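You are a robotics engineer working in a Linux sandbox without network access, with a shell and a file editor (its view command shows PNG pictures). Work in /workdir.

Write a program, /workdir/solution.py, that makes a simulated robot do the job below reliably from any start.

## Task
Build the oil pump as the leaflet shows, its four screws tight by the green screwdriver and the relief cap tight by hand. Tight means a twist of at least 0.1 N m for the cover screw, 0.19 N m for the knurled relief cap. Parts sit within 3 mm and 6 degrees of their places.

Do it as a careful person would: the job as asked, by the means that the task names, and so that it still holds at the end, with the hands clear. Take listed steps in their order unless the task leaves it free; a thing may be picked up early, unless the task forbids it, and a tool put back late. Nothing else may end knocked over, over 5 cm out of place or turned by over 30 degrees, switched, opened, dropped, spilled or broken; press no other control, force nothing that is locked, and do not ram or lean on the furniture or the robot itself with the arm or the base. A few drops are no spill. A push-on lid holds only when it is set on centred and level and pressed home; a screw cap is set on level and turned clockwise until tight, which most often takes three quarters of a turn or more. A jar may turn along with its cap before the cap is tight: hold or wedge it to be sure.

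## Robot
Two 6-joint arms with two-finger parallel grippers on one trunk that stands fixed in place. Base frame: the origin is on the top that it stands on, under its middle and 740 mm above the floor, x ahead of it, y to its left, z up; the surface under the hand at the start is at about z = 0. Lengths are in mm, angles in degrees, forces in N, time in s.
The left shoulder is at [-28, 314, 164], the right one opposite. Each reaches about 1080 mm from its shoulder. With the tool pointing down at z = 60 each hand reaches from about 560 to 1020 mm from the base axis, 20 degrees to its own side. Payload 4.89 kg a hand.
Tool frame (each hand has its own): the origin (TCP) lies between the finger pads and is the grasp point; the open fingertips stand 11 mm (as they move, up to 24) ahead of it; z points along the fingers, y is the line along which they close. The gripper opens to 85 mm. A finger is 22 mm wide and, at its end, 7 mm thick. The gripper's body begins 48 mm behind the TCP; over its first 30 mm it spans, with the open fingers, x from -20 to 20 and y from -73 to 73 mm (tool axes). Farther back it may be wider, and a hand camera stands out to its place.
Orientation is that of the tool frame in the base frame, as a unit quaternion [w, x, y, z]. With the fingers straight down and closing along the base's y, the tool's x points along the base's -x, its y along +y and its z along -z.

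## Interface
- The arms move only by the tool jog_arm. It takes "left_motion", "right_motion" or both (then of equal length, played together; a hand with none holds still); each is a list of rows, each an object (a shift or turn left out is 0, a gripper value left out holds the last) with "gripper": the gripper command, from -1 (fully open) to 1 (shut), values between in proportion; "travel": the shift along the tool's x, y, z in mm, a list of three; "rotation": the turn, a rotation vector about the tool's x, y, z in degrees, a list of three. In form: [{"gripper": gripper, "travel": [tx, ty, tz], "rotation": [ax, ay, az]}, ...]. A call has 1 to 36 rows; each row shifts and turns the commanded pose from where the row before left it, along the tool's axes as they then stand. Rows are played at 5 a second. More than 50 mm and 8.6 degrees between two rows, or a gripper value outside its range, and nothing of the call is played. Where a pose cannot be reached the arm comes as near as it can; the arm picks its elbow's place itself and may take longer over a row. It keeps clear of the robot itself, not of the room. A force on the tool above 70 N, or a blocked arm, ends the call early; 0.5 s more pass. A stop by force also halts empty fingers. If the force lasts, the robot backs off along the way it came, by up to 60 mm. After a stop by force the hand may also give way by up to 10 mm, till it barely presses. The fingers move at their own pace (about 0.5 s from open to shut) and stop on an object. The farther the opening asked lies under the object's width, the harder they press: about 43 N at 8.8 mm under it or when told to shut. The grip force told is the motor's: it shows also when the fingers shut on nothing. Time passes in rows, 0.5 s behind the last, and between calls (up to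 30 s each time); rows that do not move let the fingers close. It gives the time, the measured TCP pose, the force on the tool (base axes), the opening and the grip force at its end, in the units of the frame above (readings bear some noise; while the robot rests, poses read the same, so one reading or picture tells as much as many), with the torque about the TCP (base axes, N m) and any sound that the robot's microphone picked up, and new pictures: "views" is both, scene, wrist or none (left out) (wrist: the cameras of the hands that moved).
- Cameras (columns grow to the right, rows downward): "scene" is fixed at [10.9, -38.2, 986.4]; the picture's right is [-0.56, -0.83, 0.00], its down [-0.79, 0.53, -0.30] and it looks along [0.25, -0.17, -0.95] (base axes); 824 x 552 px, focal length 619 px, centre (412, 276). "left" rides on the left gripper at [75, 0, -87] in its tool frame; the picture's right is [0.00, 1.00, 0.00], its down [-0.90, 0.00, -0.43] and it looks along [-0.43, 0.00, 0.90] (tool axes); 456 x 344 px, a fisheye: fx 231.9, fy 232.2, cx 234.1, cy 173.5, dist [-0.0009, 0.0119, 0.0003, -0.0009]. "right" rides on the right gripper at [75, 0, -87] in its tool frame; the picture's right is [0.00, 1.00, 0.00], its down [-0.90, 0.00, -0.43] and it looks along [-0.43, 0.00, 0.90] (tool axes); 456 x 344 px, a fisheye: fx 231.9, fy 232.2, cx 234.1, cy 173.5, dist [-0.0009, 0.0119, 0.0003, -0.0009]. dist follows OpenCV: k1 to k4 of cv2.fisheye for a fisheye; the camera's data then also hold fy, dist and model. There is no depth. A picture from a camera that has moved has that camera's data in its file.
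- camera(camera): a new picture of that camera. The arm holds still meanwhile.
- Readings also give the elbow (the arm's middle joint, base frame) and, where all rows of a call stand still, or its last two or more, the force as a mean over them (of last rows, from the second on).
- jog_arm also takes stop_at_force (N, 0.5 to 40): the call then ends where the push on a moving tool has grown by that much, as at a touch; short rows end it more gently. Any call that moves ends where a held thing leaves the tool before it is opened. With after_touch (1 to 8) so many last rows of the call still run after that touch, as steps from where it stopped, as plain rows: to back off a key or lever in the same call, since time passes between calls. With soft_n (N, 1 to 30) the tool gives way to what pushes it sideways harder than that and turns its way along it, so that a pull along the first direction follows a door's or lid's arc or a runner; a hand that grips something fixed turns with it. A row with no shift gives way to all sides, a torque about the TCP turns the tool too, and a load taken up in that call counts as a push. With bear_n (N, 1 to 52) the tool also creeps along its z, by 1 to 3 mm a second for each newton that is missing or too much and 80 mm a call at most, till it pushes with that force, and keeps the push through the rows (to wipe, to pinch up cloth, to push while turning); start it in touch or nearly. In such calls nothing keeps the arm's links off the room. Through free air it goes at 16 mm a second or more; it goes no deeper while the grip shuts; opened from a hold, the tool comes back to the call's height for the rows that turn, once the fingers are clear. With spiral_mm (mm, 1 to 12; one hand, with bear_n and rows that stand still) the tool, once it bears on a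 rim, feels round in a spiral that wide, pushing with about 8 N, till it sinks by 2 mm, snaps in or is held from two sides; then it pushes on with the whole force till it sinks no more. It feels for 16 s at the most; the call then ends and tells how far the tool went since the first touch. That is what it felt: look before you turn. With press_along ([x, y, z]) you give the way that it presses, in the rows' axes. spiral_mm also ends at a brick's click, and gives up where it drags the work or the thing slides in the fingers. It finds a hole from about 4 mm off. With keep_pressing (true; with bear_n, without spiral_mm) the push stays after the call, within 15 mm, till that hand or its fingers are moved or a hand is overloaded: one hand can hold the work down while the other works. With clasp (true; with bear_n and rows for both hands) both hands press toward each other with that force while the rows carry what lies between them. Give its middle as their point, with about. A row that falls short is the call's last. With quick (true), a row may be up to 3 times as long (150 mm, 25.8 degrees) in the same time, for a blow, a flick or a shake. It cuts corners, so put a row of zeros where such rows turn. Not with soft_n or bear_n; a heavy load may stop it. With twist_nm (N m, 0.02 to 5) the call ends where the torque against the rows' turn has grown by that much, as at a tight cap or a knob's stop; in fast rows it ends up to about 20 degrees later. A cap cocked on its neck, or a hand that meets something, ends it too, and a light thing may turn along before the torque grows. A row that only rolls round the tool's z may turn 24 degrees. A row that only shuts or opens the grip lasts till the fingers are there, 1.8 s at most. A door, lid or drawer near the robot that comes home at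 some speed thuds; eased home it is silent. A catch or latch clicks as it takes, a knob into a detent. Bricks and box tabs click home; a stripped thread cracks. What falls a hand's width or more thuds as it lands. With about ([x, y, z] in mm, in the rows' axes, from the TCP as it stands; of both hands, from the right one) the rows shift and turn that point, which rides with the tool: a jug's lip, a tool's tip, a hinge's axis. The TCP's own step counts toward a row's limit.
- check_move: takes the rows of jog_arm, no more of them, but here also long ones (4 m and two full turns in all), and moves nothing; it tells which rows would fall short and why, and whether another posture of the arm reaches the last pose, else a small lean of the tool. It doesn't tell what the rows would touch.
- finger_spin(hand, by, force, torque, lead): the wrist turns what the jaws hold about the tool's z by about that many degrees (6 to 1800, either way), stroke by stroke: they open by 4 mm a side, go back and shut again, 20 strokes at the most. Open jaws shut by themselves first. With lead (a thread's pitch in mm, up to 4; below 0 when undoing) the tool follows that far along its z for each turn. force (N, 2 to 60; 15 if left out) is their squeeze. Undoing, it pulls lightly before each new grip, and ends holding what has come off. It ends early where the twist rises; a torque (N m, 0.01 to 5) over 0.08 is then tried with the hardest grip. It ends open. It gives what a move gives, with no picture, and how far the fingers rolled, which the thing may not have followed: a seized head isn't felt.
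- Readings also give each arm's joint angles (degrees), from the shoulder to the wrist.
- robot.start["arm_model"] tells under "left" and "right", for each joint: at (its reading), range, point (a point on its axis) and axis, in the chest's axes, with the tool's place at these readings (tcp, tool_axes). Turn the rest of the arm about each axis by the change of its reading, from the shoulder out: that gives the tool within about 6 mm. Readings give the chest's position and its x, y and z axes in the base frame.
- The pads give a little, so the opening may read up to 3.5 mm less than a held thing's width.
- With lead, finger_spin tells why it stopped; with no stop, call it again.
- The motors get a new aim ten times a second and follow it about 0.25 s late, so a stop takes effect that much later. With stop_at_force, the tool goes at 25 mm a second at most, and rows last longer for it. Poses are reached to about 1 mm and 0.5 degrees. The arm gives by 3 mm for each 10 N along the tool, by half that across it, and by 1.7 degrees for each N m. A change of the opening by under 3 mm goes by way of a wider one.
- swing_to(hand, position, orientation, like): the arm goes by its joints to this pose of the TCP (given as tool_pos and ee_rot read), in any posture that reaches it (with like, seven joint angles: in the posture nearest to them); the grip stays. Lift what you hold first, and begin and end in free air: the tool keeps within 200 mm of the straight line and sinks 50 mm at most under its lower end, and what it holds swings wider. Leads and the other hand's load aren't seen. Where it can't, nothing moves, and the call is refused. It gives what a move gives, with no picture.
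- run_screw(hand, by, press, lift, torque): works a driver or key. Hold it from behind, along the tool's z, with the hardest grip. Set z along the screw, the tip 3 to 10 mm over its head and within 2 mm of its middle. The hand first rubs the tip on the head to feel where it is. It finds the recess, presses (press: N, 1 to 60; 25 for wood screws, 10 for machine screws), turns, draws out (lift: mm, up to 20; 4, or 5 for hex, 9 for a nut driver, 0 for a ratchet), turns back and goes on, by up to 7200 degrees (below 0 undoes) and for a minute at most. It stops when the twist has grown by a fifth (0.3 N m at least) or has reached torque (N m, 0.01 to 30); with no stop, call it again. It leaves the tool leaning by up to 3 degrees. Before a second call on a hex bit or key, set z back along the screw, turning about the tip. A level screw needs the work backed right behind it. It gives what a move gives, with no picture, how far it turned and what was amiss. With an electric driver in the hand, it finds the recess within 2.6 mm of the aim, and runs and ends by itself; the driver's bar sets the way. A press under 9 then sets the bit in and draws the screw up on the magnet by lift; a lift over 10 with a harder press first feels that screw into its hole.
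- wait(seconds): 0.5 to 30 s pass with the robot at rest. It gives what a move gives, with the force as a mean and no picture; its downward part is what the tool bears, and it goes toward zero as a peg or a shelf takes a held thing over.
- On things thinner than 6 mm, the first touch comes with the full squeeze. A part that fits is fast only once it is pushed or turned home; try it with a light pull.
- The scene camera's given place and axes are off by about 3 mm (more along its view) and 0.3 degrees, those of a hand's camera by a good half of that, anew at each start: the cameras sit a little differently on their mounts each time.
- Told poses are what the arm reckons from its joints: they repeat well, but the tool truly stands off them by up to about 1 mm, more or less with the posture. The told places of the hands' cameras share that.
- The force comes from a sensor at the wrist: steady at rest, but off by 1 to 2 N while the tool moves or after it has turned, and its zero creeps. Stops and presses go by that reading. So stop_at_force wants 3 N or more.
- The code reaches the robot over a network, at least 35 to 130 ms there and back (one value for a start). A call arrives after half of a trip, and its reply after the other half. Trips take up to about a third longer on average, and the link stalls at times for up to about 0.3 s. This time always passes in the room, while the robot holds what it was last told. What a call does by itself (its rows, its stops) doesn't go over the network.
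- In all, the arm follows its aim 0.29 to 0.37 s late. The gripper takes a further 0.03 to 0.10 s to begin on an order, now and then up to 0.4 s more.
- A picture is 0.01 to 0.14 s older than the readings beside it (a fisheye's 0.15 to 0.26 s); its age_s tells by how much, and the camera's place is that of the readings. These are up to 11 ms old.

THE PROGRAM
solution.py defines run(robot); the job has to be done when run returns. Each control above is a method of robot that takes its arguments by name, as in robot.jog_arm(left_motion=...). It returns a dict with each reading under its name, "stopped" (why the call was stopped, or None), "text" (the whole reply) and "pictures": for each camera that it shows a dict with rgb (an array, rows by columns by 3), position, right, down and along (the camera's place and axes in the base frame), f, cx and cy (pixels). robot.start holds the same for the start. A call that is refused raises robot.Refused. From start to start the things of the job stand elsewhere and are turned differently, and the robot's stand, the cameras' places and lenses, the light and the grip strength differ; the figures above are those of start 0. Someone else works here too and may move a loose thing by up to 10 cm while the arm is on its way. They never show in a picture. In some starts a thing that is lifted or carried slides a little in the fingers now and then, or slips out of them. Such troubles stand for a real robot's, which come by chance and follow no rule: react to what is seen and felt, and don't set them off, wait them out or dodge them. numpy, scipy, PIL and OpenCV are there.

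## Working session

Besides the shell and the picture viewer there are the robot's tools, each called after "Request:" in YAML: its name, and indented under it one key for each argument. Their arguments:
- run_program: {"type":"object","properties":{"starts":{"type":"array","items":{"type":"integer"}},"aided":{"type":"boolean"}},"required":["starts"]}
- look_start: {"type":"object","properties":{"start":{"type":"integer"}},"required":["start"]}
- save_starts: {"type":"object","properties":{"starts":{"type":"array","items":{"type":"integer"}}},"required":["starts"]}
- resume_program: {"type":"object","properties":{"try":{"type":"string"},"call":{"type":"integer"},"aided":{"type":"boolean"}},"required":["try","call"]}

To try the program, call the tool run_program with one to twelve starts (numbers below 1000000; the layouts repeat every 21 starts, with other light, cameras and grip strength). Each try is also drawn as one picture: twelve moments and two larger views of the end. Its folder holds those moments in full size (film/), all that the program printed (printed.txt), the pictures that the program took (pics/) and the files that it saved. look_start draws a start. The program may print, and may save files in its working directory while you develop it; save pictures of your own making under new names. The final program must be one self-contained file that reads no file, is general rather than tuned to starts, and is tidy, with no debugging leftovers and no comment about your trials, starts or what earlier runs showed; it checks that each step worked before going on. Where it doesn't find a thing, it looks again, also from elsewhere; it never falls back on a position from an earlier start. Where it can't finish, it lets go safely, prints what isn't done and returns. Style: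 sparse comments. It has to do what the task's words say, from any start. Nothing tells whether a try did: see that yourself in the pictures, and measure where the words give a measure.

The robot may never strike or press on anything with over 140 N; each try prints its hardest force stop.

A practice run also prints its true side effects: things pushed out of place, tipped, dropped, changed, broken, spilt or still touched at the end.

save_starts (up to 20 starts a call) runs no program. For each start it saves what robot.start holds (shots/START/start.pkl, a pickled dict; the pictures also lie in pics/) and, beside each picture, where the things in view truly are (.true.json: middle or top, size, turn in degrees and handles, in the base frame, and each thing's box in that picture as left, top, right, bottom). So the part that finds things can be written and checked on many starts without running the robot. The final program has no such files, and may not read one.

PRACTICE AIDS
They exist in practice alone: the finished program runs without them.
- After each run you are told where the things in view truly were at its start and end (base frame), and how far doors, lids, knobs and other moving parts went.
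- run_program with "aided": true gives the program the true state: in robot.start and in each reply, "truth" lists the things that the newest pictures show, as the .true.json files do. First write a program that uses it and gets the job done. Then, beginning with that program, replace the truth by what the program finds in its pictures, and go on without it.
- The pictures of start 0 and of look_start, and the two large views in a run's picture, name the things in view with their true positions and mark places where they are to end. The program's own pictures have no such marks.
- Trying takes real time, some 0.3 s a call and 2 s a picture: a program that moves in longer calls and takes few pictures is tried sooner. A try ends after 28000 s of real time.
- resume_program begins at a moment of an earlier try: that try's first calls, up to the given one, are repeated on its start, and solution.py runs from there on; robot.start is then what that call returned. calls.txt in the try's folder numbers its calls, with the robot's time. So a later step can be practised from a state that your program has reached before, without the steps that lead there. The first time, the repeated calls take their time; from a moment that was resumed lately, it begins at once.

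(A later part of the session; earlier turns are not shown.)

```bash
cd /workdir; cat src/53_find.py
```

```text
# ---------------------------------------------------------------- finding parts by their outlines

# Mean and spread of the tints of each surface, taken against those of the mat.
PAINTS = {
    "bright": ((0.55, 0.14, -0.16), (0.45, 0.06, 0.06)), "mirror": ((-0.4, 0.12, -0.06), (0.5, 0.07, 0.08)),
    "black": ((-1.5, 0.12, -0.12), (0.5, 0.1, 0.11)), "sheen": ((-0.7, 0.22, -0.12), (0.4, 0.06, 0.07)),
    "brass": ((0.2, 0.21, 0.08), (0.45, 0.07, 0.1)), "gold": ((-0.2, 0.53, 0.87), (0.6, 0.15, 0.28)),
    "gleam": ((0.6, 0.24, 0.3), (0.4, 0.13, 0.28)), "blue": ((-0.3, -0.38, -0.65), (0.7, 0.16, 0.2)),
    "green": ((0.1, -0.28, 0.38), (0.35, 0.11, 0.12)),
}
STEEL, DARK, BRONZE = ("bright", "mirror"), ("black", "sheen"), ("gold", "gleam")
LOOKS = {
    "dowel": [STEEL], "housing": [("blue",)], "drive": [STEEL] * 3, "idler": [STEEL, DARK, STEEL],
    "cover": [("bright",)], "bush": [BRONZE] * 2, "screw": [("brass",)] * 2, "piston": [STEEL],
    "spring": [("gold",)], "cap": [BRONZE], "driver": [DARK, STEEL, ("green",), DARK, ("green",)],
}
COUNTS = dict.fromkeys(LOOKS, 1) | {"dowel": 2, "bush": 2, "screw": 4}
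MAT, LINE, PLATE, RACK, BLOCK = range(1, 6)
FACES = {("base", 0): BLOCK, ("base", 1): PLATE, ("gear rack", 0): RACK, ("pin rack", 0): RACK}
MARKS = {"base": [slab(7.5, 43, 7, 7, -41, corner=0)],
         "gear rack": [rod(4, 16, 17, 44, 120), rod(4, 16, 17, -64, 240)],
         "pin rack": [rod(4, 12, 13, 39, -299), rod(4, 12, 13, -59, -161)]}
LEAN = turn(Y, 26.8)
SOCKETS = [("dowel", (-40, -173 - 38 * i, 4)) for i in range(2)] + [("screw", (20, -173 - 38 * i, 4)) for i in range(4)]


def density(tint, mean, spread):
    spread = np.float32(spread)
    return np.exp(-0.5 * np.square((tint - np.float32(mean)) / spread) @ np.ones(3, np.float32)) / spread.prod(-1)


def fixed(rig):
    return [t for t in rig.things if t.built or t.kind not in LOOKS]


def loose(rig):
    held = [load[0] for load in rig.load.values() if load]
    return [t for t in rig.things if t.kind in LOOKS and not t.built and t not in held]


def ground_labels(rig, view):
    """Which fixed surface each pixel would show with no part in the way; 0 where that is not known."""
    x, y, _ = np.moveaxis(carry(inv(rig.station), view.floor()), -1, 0)
    labels = np.select([(np.abs(x + 10) > 290) | (np.abs(y + 15) > 362), np.abs(y - 300) > 8.5, np.abs(y - 300) < 3.5],
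                       [0, MAT, LINE]).astype(np.uint8)
    solids = [(solid[2] + solid[5], FACES.get((thing.kind, i), 0), thing.T, solid) for thing in fixed(rig)
              for i, solid in enumerate([*thing.solids, *HOLES.get(thing.kind, ()), *MARKS.get(thing.kind, ())])]
    for _, label, T, solid in sorted(solids, key=lambda s: s[0] + s[2][2, 3] - 0.1 * bool(s[1])):
        rims = ends(solid, 1 + max(solid[3:5]) / 6, 2.5)
        view.paint(labels, carry(T, np.linspace(*rims, int(solid[5] / 25) + 2).reshape(-1, 3)), 0)
        if label:
            view.paint(labels, carry(T, ends(solid, 6, -2.0)[1]), label)
    return labels * view.free


def local_mean(tint, where, spread):
    """The tint of a surface as it varies across the picture, leaving out whatever lies on it."""
    small, where = tint[1::3, 1::3], where[1::3, 1::3]
    mean = np.broadcast_to(np.median(small[where], 0), small.shape)
    for blur, slack in ((13, 1.7), (4.5, 1.3)):
        weight = np.float32(where & (norm((small - mean) / spread) < slack))[..., None]
        sums = cv2.GaussianBlur(np.dstack([(small - mean) * weight, weight]), (0, 0), blur)
        mean = mean + sums[..., :3] / (sums[..., 3:] + 0.01)
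    return cv2.resize(mean, tint.shape[1::-1])


def read_backdrop(rig, view):
    """Per pixel: the tints against the mat, how well the fixed surface explains them, and if that is known."""
    labels, tint = ground_labels(rig, view), tints(view.rgb)
    if np.count_nonzero(labels == MAT) < 400:
        return np.zeros((*view.shape, 5), np.float32)
    mat = local_mean(tint, labels == MAT, (0.7, 0.07, 0.12))
    noise = np.sqrt(1 + np.square(30 * np.exp(-tint[..., :1])) * np.float32([0, 1, 1]))
    change, known = tint - mat, labels == MAT
    for label, spread in ((LINE, (1, 3, 6)), (PLATE, (1.5, 4, 1.3)), (RACK, (1, 1, 1)), (BLOCK, (1, 1, 1))):
        where = labels == label
        if where[1::3, 1::3].sum() > 15:
            own = local_mean(tint, where, np.multiply(spread, (0.35, 0.07, 0.12)))
            change[where], noise[where] = (tint - own)[where], noise[where] * spread
            known |= where
    fit = density(change, 0, noise * (0.1, 0.027, 0.03))
    fit += 0.4 * density(change, (-0.45, 0.01, 0), noise * (0.4, 0.04, 0.05))
    return np.dstack([tint - mat, np.log(fit + 1e-3) * view.free, known]).astype(np.float32)


def shadow(image, view, outlines, origin, cell, values=itertools.repeat(1)):
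    """Draws solids as the view casts them on the level of origin; image rows go along x."""
    for points, value in zip(outlines, values):
        spots = (view.cast(points, origin[2]) - origin)[:, 1::-1] / cell
        cv2.fillConvexPoly(image, cv2.convexHull(np.int32(spots * 16)), value, shift=4)


@functools.cache
def rims_of(kind, grow=0.0):
    return [ends(solid, max(solid[3:5]) / 2.5, grow).reshape(-1, 3) for solid in SHAPES[kind]]


def evidence(rig, view, plane, others, looks=(None,)):
    """Over a lattice: where the view tells anything, then per look how much it speaks for a new part (-1 to 1)."""
    if view.backdrop is None:
        view.backdrop = read_backdrop(rig, view)
    values = view.sample(view.backdrop, view.project(plane))
    tint, ground = values[..., :3], np.exp(values[..., 3])
    taken = np.zeros(ground.shape, np.uint8)
    for other in others:
        outlines = [carry(other.T, r) for r in rims_of(other.kind, 1.0)]
        shadow(taken, view, outlines, plane[0, 0], plane[1, 0, 0] - plane[0, 0, 0])
    known = np.float32((ground > 60) | ((values[..., 4] > 0.99) & (taken == 0)))
    if looks[0] is None:
        odds = [25 / ground]
    else:
        fits = {name: density(tint, *paint) for name, paint in PAINTS.items()}
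        rival = ground / 3 + 0.06 * sum(fits.values()) + 1
        odds = [(np.max([fits[name] for name in look], 0) + 1) / rival for look in looks]
    return np.array([known] + [np.clip(np.log(o) / 2.3, -1, 1) * known for o in odds], np.float32)


def sharpness(view, points):
    """Pixels per square millimetre of a level plane at points."""
    to = view.eye - points
    return (view.focal[0] / norm(to)) ** 2 * np.clip(unit(to)[..., 2], 0, 1)


def best_views(views, point, count=6):
    """The sharpest views of point, from different sides as far as possible."""
    ring = point + 12 * np.vstack([np.eye(3), -np.eye(3)])
    worth = np.array([sharpness(v, point) * v.sample(v.free.view(np.uint8), v.project(ring)).mean() ** 2 for v in views])
    sides, chosen = np.array([v.eye - point for v in views]), []
    while len(chosen) < count and worth.max() > 0.12:
        chosen.append(views[worth.argmax()])
        worth = worth * np.minimum(angle(sides, sides[worth.argmax()]) / 25, 1)
    return chosen


def match(rig, views, kind, centre, reach, turns, levels, others):
    """The part's best pose near centre; turns are its attitudes and levels the heights of its lowest point."""
    part = Thing(kind, pose())
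    middle, cell = part.middle, max(part.radius / (26 if reach < 10 else 16), 0.9)
    looks = list(dict.fromkeys(LOOKS[kind]))
    holes = [ends(hole, 6)[1] for hole in HOLES.get(kind, ()) if hole[3] > 8]
    rims = [r - middle for r in rims_of(kind, -0.5 * cell) + holes]
    marks = np.array([looks.index(look) + 1 for look in LOOKS[kind]] + [0] * len(holes))
    rests = -((np.vstack(rims_of(kind)) - middle) @ turns[:, 2, :3].T).min(0)
    steps = np.arange(-int(reach / cell), int(reach / cell) + 1) * cell
    spots = np.stack(np.meshgrid(centre[0] + steps, centre[1] + steps, levels, indexing="ij"), -1).reshape(-1, 3)
    half = reach + 1.35 * part.radius + 14
    plane = lattice(centre[:2] - half, centre[:2] + half, cell, centre[2])
    maps = []
    for view in views:
        layers = evidence(rig, view, plane, others, looks)
        layers[1:] -= 0.08 * (1 - layers[0])
        maps.append(layers * np.float32(np.minimum(sharpness(view, plane), 1.5) * cell ** 2))

    def total(k, places, area=False):
        result, anchor = 0, places.mean(0)
        outlines = [anchor + carry(turns[k], r) for r in rims]
        for view, layers in zip(views, maps):
            seen = view.cast(anchor, centre[2])
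            size = int(np.abs(view.cast(np.vstack(outlines), centre[2]) - seen).max() / cell) + 1
            order = np.argsort([r[0, 2] * dot(turns[k][:3, 2], view.eye - anchor) for r in rims])
            stencil = np.zeros((2 * size + 1,) * 2, np.uint8)
            shadow(stencil, view, [outlines[i] for i in order], seen - size * cell * (X + Y), cell, marks[order].tolist())
            sums = sum(cv2.filter2D(layers[0 if area else i], -1, np.float32(stencil == i), borderType=cv2.BORDER_CONSTANT)
                       for i in range(1, len(layers)))
            result = result + view.sample(sums, (view.cast(places, centre[2]) - plane[0, 0])[:, 1::-1] / cell)
        return result

    scores = np.array([total(k, spots + rest * Z) for k, rest in enumerate(rests)])
    k, i = np.unravel_index(scores.argmax(), scores.shape)
    place = spots[i] + rests[k] * Z
    part.T = pose(place) @ turns[k] @ pose(-middle)
    part.score = float(scores[k, i])
    part.quality = part.score / (total(k, place[None], True)[0] + 30)
    return part


def attitudes(kind):
    """Groups of attitudes in which a part may rest; the first is the usual one."""
    if kind in PLATES:
        return [np.array([turn(Z, yaw) for yaw in range(0, 180, 10)])]
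    if kind == "driver":
        return [np.array([turn(Z, yaw) @ turn(Y, 86.5) for yaw in range(0, 360, 8)])]
    tilts = {"drive": (41, 69.5, 90, 108), "idler": (41, 70, 90, 120.5), "bush": (72, 90), "screw": (86,)}
    yaws = range(0, 360 if kind in tilts else 180, 20)
    groups = [[pose()]] + [[turn(Z, yaw) @ turn(Y, tilt) for yaw in yaws] for tilt in tilts.get(kind, (90,))]
    return [np.array(group) for group in groups + [[DOWN]] * (kind in ("bush", "screw"))]


def lowest(thing):
    return carry(thing.T, np.vstack(rims_of(thing.kind)))[:, 2].min()


def upright(part):
    return angle(part.axis, Z) < 3


def support_levels(rig, point, reach):
    """Heights on which a part near point may rest."""
    solids = [(t.T, s) for t in rig.things if t.built or t.kind in MARKS for s in t.solids if min(s[3:5]) > 8]
    return sorted({0} | {round(T[2, 3] + s[2] + s[5]) for T, s in solids
                         if (np.abs(carry(inv(T), point) - s[:3])[:2] < s[3:5] + reach).all()})


def polish(rig, views, part, others):
    """Betters a rough match by a finer search and then by the part's edges."""
    level, R = lowest(part), pose(R=part.T[:3, :3])
    turns, levels, spreads = [R], [level], [3, 3, 0.01, 0.01, 0.01, 0.01]
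    if part.kind in (*PLATES, "driver"):
        turns, spreads[5] = [turn(Z, yaw) @ R for yaw in range(-6, 7, 2)], 3
    elif not upright(part):
        turns, spreads[5] = [turn(Z, yaw) @ R for yaw in range(-12, 13, 3)], 2
        if min(t.distance(carry(part.T, part.skin(4))).min() for t in others + fixed(rig)) < 2:
            turns = [T @ turn(Y, lean) for T in turns for lean in (-12, -6, 0, 6, 12)]
            levels, spreads = np.unique(np.clip(level + np.arange(-4, 5, 2.0), 0, None)), [2, 2, 1, 2, 2, 2]
    part = match(rig, views, part.kind, part.middle, 6, np.array(turns), levels, others)
    fit_edges(part, views, spreads, others + fixed(rig))
    part.found = rig.now["time"]
    return part


def identify(rig, views, seed, area, others):
    """The part that best explains a blob of that area at seed, or None."""
    def worth(part):
        return part.score * max(part.quality, 0) ** 0.3 * (1 if upright(part) else 0.93)

    patch = lattice(seed[:2] - 6, seed[:2] + 6.1, 1.5, seed[2])
    found = []
    for kind, looks in LOOKS.items():
        hints = [np.maximum(evidence(rig, v, patch, others, looks)[1:].max(0), 0).mean() for v in views]
        model = Thing(kind, pose())
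        if np.mean(hints) > 0.08 and area > 0.2 * model.volume ** (2 / 3):
            levels = support_levels(rig, seed, model.radius / 2)
            for turns in attitudes(kind):
                part = match(rig, views, kind, seed, 0.8 * model.radius + 5, turns, levels, others)
                if part.distance(seed) < 12 and part.quality > 0.15:
                    found.append(part)
    found = sorted(found, key=worth, reverse=True)[:4]
    return max((polish(rig, views, p, others) for p in found if worth(p) > 0.75 * worth(found[0])), key=worth, default=None)


def seeds(rig, views, low, high, others):
    """Points at which most views show something not yet explained, and the area of it; the largest first."""
    maps, planes = [], [lattice(low, high, 2.0, z) for z in (9, 20, 32, 43)]
    for plane in planes:
        sums = np.zeros((2, *plane.shape[:2]), np.float32)
        for view in views:
            sharp = np.minimum(sharpness(view, plane), 1)
            rows, columns = (np.flatnonzero((sharp > 0.25).any(axis)) for axis in (1, 0))
            if len(rows) > 1 and len(columns) > 1:
                window = np.s_[rows[0]:rows[-1] + 1, columns[0]:columns[-1] + 1]
                sums[:, window[0], window[1]] += evidence(rig, view, plane[window], others) * sharp[window]
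        maps.append(cv2.GaussianBlur(sums[1] / (sums[0] + 0.25), (0, 0), 0.8))
    best = np.max(maps, 0)
    blobs = ndimage.label(best > 0.3)[0]
    areas = 4 * np.bincount(blobs.ravel())
    bulk = cv2.GaussianBlur(np.maximum(best, 0), (0, 0), 3) * (best > 0.4)
    peaks = np.argwhere((bulk == ndimage.maximum_filter(bulk, 7)) & (bulk > 0))
    level = np.argmax([cv2.GaussianBlur(m, (0, 0), 2) for m in maps], 0)
    return [(planes[level[i, j]][i, j], areas[blobs[i, j]]) for i, j in sorted(peaks, key=lambda p: -bulk[tuple(p)])]


def place_leaflet(rig, views):
    """The leaflet's pose, from where the mat is hidden."""
    stencil = np.pad(np.full((12, 210), -1, np.float32), ((12, 0), (15, 15)), constant_values=1)
    plane = carry(rig.station, lattice((130, -370), (300, 330), 2.0))
    seen = np.max([-evidence(rig, v, plane, ())[1] * (sharpness(v, plane) > 0.15) for v in views], 0)
    options = []
    for yaw in range(-10, 11):
        turned = cv2.warpAffine(stencil, cv2.getRotationMatrix2D((119.5, 11.5), yaw, 1) + [[0, 0, 0], [0, 0, 22]], (240, 68))
        score = cv2.matchTemplate(np.pad(np.maximum(seen, 0) - np.float32(0.5), ((22, 22), (0, 0))), turned, cv2.TM_CCORR)
        i, j = np.unravel_index(score.argmax(), score.shape)
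        options.append((score[i, j], pose(plane[i + 12, j + 120]) @ turn(Z, yaw) @ LEAN))
    return max(options, key=lambda option: option[0])[1]


def sunken(rig, part):
    """Whether the part would lie partly inside something fixed."""
    return min(t.distance(carry(part.T, part.skin(4))).min() for t in fixed(rig)) < -2.5


def discover(rig, views, low, high):
    """Adds the parts that the views show between two corners and that are not yet known."""
    for kind, place in SOCKETS:
        part = Thing(kind, rig.station @ pose(place))
        near = best_views(views, part.middle)
        inside = (low < part.middle[:2]).all() and (part.middle[:2] < high).all()
        if inside and len(near) > 1 and all(t.distance(part.middle) > 3 for t in loose(rig)):
            part = match(rig, near, kind, part.middle, 1, pose()[None], [part.T[2, 3]], loose(rig))
            if part.quality > -0.2:
                rig.things.append(polish(rig, near, part, loose(rig)))
    for _ in range(2):
        count = len(rig.things)
        for seed, area in seeds(rig, views, low, high, loose(rig)):
            near, others = best_views(views, seed), [t for t in loose(rig) if t.distance(seed) < 170]
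            patch = lattice(seed[:2] - 2, seed[:2] + 2.1, 1.0, seed[2])
            known, odds = sum((evidence(rig, v, patch, others).mean((1, 2)) for v in near), np.zeros(2))
            part = identify(rig, near, seed, area, others) if known > 1.3 and odds > 0.35 * known else None
            if part and part.quality > 0.22 and not sunken(rig, part):
                rig.things.append(part)
        if len(rig.things) == count:
            break
```

```bash
cd /workdir; cat src/60_handle.py src/65_fit.py
```

```text
# ---------------------------------------------------------------- keeping track of the parts

MAT_CORNERS = np.array([(-290.0, -385), (290, 345)])


def missing(rig, kind):
    return sum(t.kind == kind for t in rig.things) < COUNTS[kind]


def survey(rig):
    """Looks over the whole mat and finds the loose parts afresh."""
    views = survey_views(rig)
    leaflet = next(t for t in rig.things if t.kind == "leaflet")
    leaflet.T = place_leaflet(rig, views)
    for view in views:
        view.backdrop = None
    stale = loose(rig)
    rig.things = [t for t in rig.things if t not in stale]
    discover(rig, views, *(MAT_CORNERS + rig.station[:2, 3]))


def search(rig, point, reach):
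    """Finds afresh whatever lies within reach of point."""
    low, high = MAT_CORNERS + rig.station[:2, 3]
    centre, views = np.r_[point[:2], 20], []
    offsets = [(0, 0, 0)] if reach < 70 else [(x, y, 0) for x, y in ((1, 1), (1, -1), (-1, -1), (-1, 1))]
    for spot in centre + 0.5 * reach * np.array(offsets):
        spot[:2] = np.clip(spot[:2], low + 40, high - 40)
        views = look_round(rig, spot, 180 + 0.5 * reach, 3, views)
    stale = [t for t in loose(rig) if np.abs(t.middle - centre)[:2].max() < reach]
    rig.things = [t for t in rig.things if t not in stale]
    discover(rig, views, np.maximum(centre[:2] - reach - 5, low), np.minimum(centre[:2] + reach + 5, high))


def recover(rig, part, point, reaches=(45, 130)):
    """Looks in widening circles for a part that is not where it should be."""
    rig.things = [t for t in rig.things if t is not part]
    for reach in reaches:
        search(rig, point, reach)
        if not missing(rig, part.kind):
            return
    survey(rig)


def known(rig, kind):
    """The loose parts of a kind; if none is known, they are looked for."""
    if not any(t.kind == kind for t in loose(rig)):
        survey(rig)
    parts = [t for t in loose(rig) if t.kind == kind]
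    if not parts:
        raise Setback(f"no {kind} is to be seen")
    return parts


def still_there(rig, view, part):
    """Whether the view shows the part where it was; if so, its place is bettered."""
    others = [t for t in loose(rig) if t is not part]
    seen = match(rig, [view], part.kind, part.middle, 2.5, pose(R=part.T[:3, :3])[None], [lowest(part)], others)
    if seen.quality < 0.3 * part.quality - 0.1:
        return False
    yaw = 0.01 if upright(part) and part.kind not in PLATES else 1
    fit_edges(part, [view], [0.7, 0.7, 0.01, 0.01, 0.01, yaw], others + fixed(rig))
    return True


# ---------------------------------------------------------------- taking and putting

def withdraw(rig, hand, back=35):
    """Takes an empty hand out along its fingers, and a full one straight up."""
    balls, T = rig.hand_balls(hand), rig.aim[hand]
    if height(T, balls) < 100:
        out = T if rig.load[hand] else T @ shift(z=-back)
        rig.line(hand, out, 12)
        rig.glide(hand, raised(out, balls), 15)


def sink(rig, hand, T, step, force=6):
    """A guarded move to T that makes up for how far the tool stands beside its aim."""
    off = (rig.aim[hand] - rig.tool(hand))[:3, 3] * [1, 1, 0]
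    return rig.line(hand, pose(off) @ T, step, stop_at_force=force)["stopped"]


def holding(rig, hand):
    return rig.gap(hand) > 3.0


def carried(rig, hand):
    """The hand's load, at the place where it is now."""
    part, held = rig.load[hand]
    part.T = rig.tool(hand) @ held
    return part


def grasp(rig, hand, part, grip, width):
    """Shuts the fingers on the part, which they bring into their middle plane."""
    rig.set_opening(hand, 0)
    if not width - 4.5 < rig.gap(hand) < width + 3:
        raise Setback(f"the fingers did not shut on the {part.kind}")
    off = inv(rig.tool(hand)) @ part.T @ grip
    rig.load[hand] = part, shift(off[0, 3], 0, off[2, 3]) @ turn(Y, rotvec(off)[1]) @ inv(grip)


def take(rig, move):
    hand, part = move.hand, move.part
    pick = part.T @ move.hold @ move.grip
    rig.flops.append((hand, pick))
    rig.set_opening(hand, min(rig.opening[hand], move.opening))
    rig.go(hand, raised(pick @ shift(z=-35), gripper_balls(move.opening)), [pick @ shift(z=-35), pick], [part])
    rig.set_opening(hand, move.opening)
    if not still_there(rig, snap(rig, hand), part) and rig.now["time"] > part.found + 30:
        rig.flops.pop()
        recover(rig, part, part.middle)
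        raise Setback(f"the {part.kind} is not where it was")
    part.T = part.T @ move.hold
    pick = part.T @ move.grip
    try:
        if sink(rig, hand, pick @ shift(z=-35), 10, 8) or sink(rig, hand, pick, 4, 8):
            raise Setback(f"the fingers met something beside the {part.kind}")
        grasp(rig, hand, part, move.grip, move.width)
    except Setback:
        rig.set_opening(hand, move.opening)
        withdraw(rig, hand)
        recover(rig, part, part.middle)
        raise
    withdraw(rig, hand)
    rig.flops.pop()


def release(rig, hand, width):
    rig.line(hand, rig.tool(hand), 2)
    carried(rig, hand)
    rig.load[hand] = None
    rig.set_opening(hand, width + 7)
    withdraw(rig, hand)


def fingers(rig, hand):
    tip, y = fingertip(rig.gap(hand)), rig.gap(hand) / 2
    return Thing("fingers", rig.tool(hand), [slab(11, 4, tip - 40, tip, 0, side * (y + 4), 0) for side in (-1, 1)]
                 + [slab(20, 70, -90, tip - 40 - 22), *(slab(14, 14, -60, tip - 38, 0, s * (y + 17)) for s in (-1, 1))])


def unmasked(view):
    view = copy.copy(view)
    view.free = np.ones(view.shape, bool)
    return view


def hover(rig, hand, goal):
    """Carries the load to above goal; gives a picture from there."""
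    T = goal @ inv(rig.load[hand][1])
    rig.go(hand, raised(T, rig.hand_balls(hand), 100), [T], [t for t in rig.things if t.built or t.kind == "base"])
    view = snap(rig, hand)
    if not holding(rig, hand):
        raise Setback("the load has slipped out")
    part = carried(rig, hand)
    if part.kind != "driver":
        fit_edges(part, [unmasked(view)], [0.7, 0.2, 0.3, 0.1, 0.2, 0.1], [fingers(rig, hand)], rig.tool(hand))
        rig.load[hand] = part, inv(rig.tool(hand)) @ part.T
    return view


def set_down(rig, hand, goal):
    hover(rig, hand, goal)
    part, held = rig.load[hand]
    T = goal @ inv(held)
    if not sink(rig, hand, shift(z=12) @ T, 5):
        sink(rig, hand, shift(z=-4) @ T, 1.0, 4)
    if not holding(rig, hand):
        raise Setback("the load has slipped out")
    release(rig, hand, rig.gap(hand))
    part.T[2, 3] -= lowest(part)
    part.found = -np.inf


def free_spots(rig, part):
    """Places on the mat with room round them, apart from each other, the nearest and roomiest first."""
    spots = carry(rig.station, lattice((-190, -300), (150, 260), 20, 12).reshape(-1, 3))
    room = np.min([t.distance(spots) for t in rig.things if t is not part], 0) - part.high[:2].max()
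    feet = np.min([norm((spots - SHOULDER * m)[:, :2]) for m in MIRROR.values()], 0)
    cost = norm(spots - part.middle) / 250 + 25 / np.clip(room, 1, 80) + 100 * ((room < 25) | (feet < 150))
    chosen = []
    for i in np.argsort(cost):
        if cost[i] < 50 and all(norm(spots[i] - spots[j]) > 50 for j in chosen):
            chosen.append(i)
    return [(cost[i], pose(spots[i] * [1, 1, 0])) for i in chosen]


def resting(part, spot, attitude):
    """The part's pose with its middle over spot, lying on the mat in that attitude."""
    model = Thing(part.kind, pose(R=attitude[:3, :3]))
    return spot @ shift(*-model.middle[:2], -lowest(model)) @ model.T


def plan_standing(rig, part, goals):
    """A move that stands the part on a free spot from which it can be taken to goals."""
    spots, was = [], part.T
    for cost, T in free_spots(rig, part)[:14]:
        part.T = T
        onward = len(spots) < 5 and plan_move(rig, part, goals, 5.1)
        if onward:
            spots.append((cost + onward.cost, T))
    part.T = was
    return plan_move(rig, part, spots) if spots else None


def plan_laying(rig, part):
    """A move that gets the part out into the open, standing or lying."""
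    groups = attitudes(part.kind)
    poses = [(0, pose())] + [(2, T) for T in groups[min(len(groups) - 1, 1 + 2 * (part.kind in GEARS))][::2]]
    spots = [spot for spot in free_spots(rig, part) if norm((spot[1][:3, 3] - part.middle)[:2]) > 60]
    return plan_move(rig, part, [(cost + toll, resting(part, spot, T)) for cost, spot in spots[:3] for toll, T in poses])


def plan_clearing(rig, part):
    """A move that takes a neighbour out of the way."""
    near = [t for t in loose(rig) if t is not part and t.kind in HOLDS and t.distance(part.middle) < 80]
    for other in sorted(near, key=lambda t: t.distance(part.middle))[:3]:
        move = plan_laying(rig, other)
        if move:
            return move
    return None


def put_aside(rig, hand):
    """Sets the load down on the mat in the attitude in which it is held, or upright."""
    part, held = carried(rig, hand), rig.load[hand][1]
    width = rig.gap(hand)
    for attitude in (pose(), part.T):
        turns = np.array([turn(Z, a) @ resting(part, pose(), attitude) for a in range(0, 360, 15)])
        targets = np.vstack([T @ turns for _, T in free_spots(rig, part)[:12]])
        good = np.flatnonzero(access(rig, hand, targets @ inv(held), width, width + 7, part) > 0.3)
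        if len(good):
            return set_down(rig, hand, targets[good[0]])
    raise Setback(f"no room to put the {part.kind} down")


def tidy_up(rig):
    """After a setback: sets down any part in the hands, and looks for whatever has fallen."""
    fallen = []
    for hand in HANDS:
        if rig.load[hand] and not holding(rig, hand):
            fallen.append(carried(rig, hand))
            rig.load[hand] = None
            rig.things = [t for t in rig.things if t not in fallen]
        withdraw(rig, hand)
        if rig.load[hand] and rig.load[hand][0].kind != "driver":
            put_aside(rig, hand)
    for part in fallen:
        recover(rig, part, part.middle, (130,))


# ---------------------------------------------------------------- fitting parts

# Where a part belongs; the height of its foot when it may first touch; at which heights it may be let go.
Seat = collections.namedtuple("Seat", "kind x y z entry releases")
PUMP = ([Seat("dowel", 0, y, 16.5, 28, [16.5]) for y in (45, -45)]
        + [Seat("housing", 0, 0, 28, 57.5, [28]), Seat("drive", 0, 16, 17.5, 35, [17.5]),
           Seat("idler", 0, -16, 17.5, 35, [17.5]), Seat("cover", 0, 0, 46, 84.5, [46]),
           Seat("bush", 0, 16, 47, 84.5, [47]), Seat("bush", 0, -16, 47, 68.5, [47])]
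        + [Seat("screw", x, y, 27.3, 58, [28, 33]) for x, y in SCREW_SEATS])
VALVE = [Seat("piston", 0, -92, 22, 52, [43, 47.5]), Seat("spring", 0, -92, 44, 52, [44, 47.5]),
         Seat("cap", 0, -92, 44.5, 55, [44.5])]


def sight_station(rig, view):
    """The station's pose as this view shows it."""
    built = [t for t in rig.things if t.built]
    mark = Thing("base", rig.station)
    fit_edges(mark, [view], [1, 1, 0.01, 0.01, 0.01, 0.01], built)
    return mark.T


def about(point, degrees):
    return pose(point) @ turn(Z, degrees) @ pose(-point)


def bear(rig, hand, force, twist=0.0, rows=5, **options):
    """Presses down, turning the load to and fro about its axis by twist."""
    T = rig.aim[hand]
    swings = np.sin(np.linspace(0, 2 * np.pi, 21)[1:]) * twist
    poses = [about(carried(rig, hand).middle, a) @ T for a in swings] if twist else [T] * rows
    return rig.play(hand, poses, bear_n=force, press_along=(-T[2, :3]).tolist(), **options)


def push_home(rig, hand, seat, goal):
    """Lowers the load into its seat, feeling for the way in wherever it catches."""
    T, level = goal @ inv(rig.load[hand][1]), goal[2, 3] - rig.station[2, 3]
    above, beyond = seat.entry - level, 2.0 * (level < seat.z + 1.5)

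    def short():
        return rig.tool(hand)[2, 3] - T[2, 3]

    caught = sink(rig, hand, shift(z=above + 9) @ T, 5) or sink(rig, hand, shift(z=above + 3) @ T, 1.5)
    remedies, meshings = [], [12, -24] * (seat.kind == "idler")
    for _ in range(16):
        if not caught:
            sink(rig, hand, shift(z=-beyond) @ T, 1.2)
        before = short()
        # A part that has slid in the fingers bottoms a little early.
        if before < np.clip(above - 3, 1.5, 6) or not holding(rig, hand):
            return holding(rig, hand)
        if meshings and before > above - 4:
            rig.glide(hand, shift(z=above + 4) @ T, 3)
            T = about(goal[:3, 3], meshings.pop(0)) @ T
            rig.glide(hand, shift(z=above + 4) @ T, 3)
            caught = False
            continue
        twists = [{"twist": 18}] * (seat.kind == "idler") + [{"twist": 1.5}] * (seat.kind in PLATES)
        remedies = remedies or [{}, *twists, {"spiral_mm": 3}, {"spiral_mm": 6}, None]
        remedy = remedies.pop(0)
        if remedy is None:
            break
        bear(rig, hand, 11, **remedy)
        caught = short() > before - 3
        if not caught:
            remedies = []
            if "spiral_mm" in remedy:
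                T = pose([*rig.tool(hand)[:2, 3], T[2, 3]], rig.tool(hand)[:3, :3])
    return False


def reach_over(rig, part, opening, level, hands=HANDS, leans=(0,)):
    """Brings an empty hand over the part; gives it and its pose with the lowest edge of the fingers at level."""
    yaws = (90, 270) if part.kind in PLATES else range(0, 360, 15)
    balls = gripper_balls(opening)
    for lean, hand in itertools.product(leans, hands):
        tips = turn(Y, lean) @ DOWN @ shift(x=11 * np.sign(lean) * (abs(lean) > 5), z=-fingertip(opening))
        tools = np.array([pose([*part.T[:2, 3], level]) @ turn(Z, yaw) @ tips for yaw in yaws])
        spare = spare_room(rig, hand, [(T, balls, [part]) for T in (tools, shift(z=40) @ tools)])
        cost = norm((joints(hand, tools) - rig.q(hand)) * [1, 1, 1, 0.5, 0.5, 0.3]) - 5 * np.minimum(spare, 8)
        T = tools[np.where(spare > 0.5, cost, np.inf).argmin()]
        if spare.max() > 0.5 and rig.way_for(hand, [T], [part]):
            rig.go(hand, raised(T, balls, max(level, part.T[2, 3] + part.length) + 16), [T], [part])
            rig.set_opening(hand, opening)
            return hand, T
    raise Setback(f"the hand cannot get over the {part.kind}")


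def stands_proud(rig, part, hands=HANDS):
    """Feels by how much the top of a built part stands above where it should, after pressing it home."""
    opening = max(2 * part.solids[-1, 3] - 9, 0)
    hand, T = reach_over(rig, part, opening, part.T[2, 3] + part.length, hands, (0, 8, -8, 16, -16, 26, -26))
    sink(rig, hand, shift(z=-5) @ T, 1.5, 4)
    if rig.tool(hand)[2, 3] > T[2, 3] + 1.2:
        bear(rig, hand, 18, rows=8)
    proud = rig.tool(hand)[2, 3] - T[2, 3]
    withdraw(rig, hand, 15)
    return proud


def install(rig, seat):
    """Finds a part for the seat and builds it in, or brings it a step nearer to that."""
    goals = [(1.5 * i, rig.station @ shift(seat.x, seat.y, z)) for i, z in enumerate(seat.releases)]
    parts = known(rig, seat.kind)
    move = cheapest(plan_move(rig, part, goals, 10) for part in parts)
    if move is None or move.cost > 6:
        detour = cheapest(plan_standing(rig, part, goals) for part in parts)
        if not (move or detour):
            detour = cheapest(plan_laying(rig, p) for p in parts) or cheapest(plan_clearing(rig, p) for p in parts)
            if not detour:
                survey(rig)
                raise Setback(f"the {seat.kind} cannot be reached")
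        if move is None or detour and detour.cost < move.cost + 1:
            take(rig, detour)
            set_down(rig, detour.hand, detour.goal)
            return False
    hand, part = move.hand, move.part
    take(rig, move)
    view = hover(rig, hand, move.goal)
    if not push_home(rig, hand, seat, sight_station(rig, view) @ inv(rig.station) @ move.goal):
        raise Setback(f"the {seat.kind} does not go in")
    release(rig, hand, move.width)
    part.T, part.built = rig.station @ shift(seat.x, seat.y, seat.z), True
    # The piston is out of the fingers' reach; the spring's height vouches for it.
    proud = 0 if seat.kind == "piston" else stands_proud(rig, part, (hand, OTHER[hand]))
    if abs(proud) > 2.8:
        part.T, part.built, part.found = shift(z=proud) @ part.T, False, np.inf
        if proud < 0:
            recover(rig, part, part.middle, (130,))
        raise Setback(f"the {seat.kind} is not in its seat")
    return True


def tighten_cap(rig):
    cap = next(t for t in rig.things if t.kind == "cap" and t.built)
    hand, T = reach_over(rig, cap, 42, cap.T[2, 3] + 21, leans=(0, 1, -1, 2, -2, 3, -3))
    if sink(rig, hand, T, 3):
        raise Setback("the fingers do not get round the cap")
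    for _ in range(5):
        reply = rig.work(hand, rig.robot.finger_spin(hand=hand, by=720, force=25, torque=0.35, lead=1.5))
        if reply["stopped"]:
            break
    withdraw(rig, hand)
    cap.T = rig.station @ shift(VALVE[-1].x, VALVE[-1].y, VALVE[-1].z - 4.2)
    return "twist" in (reply["stopped"] or "") and stands_proud(rig, cap) < 1.5
```

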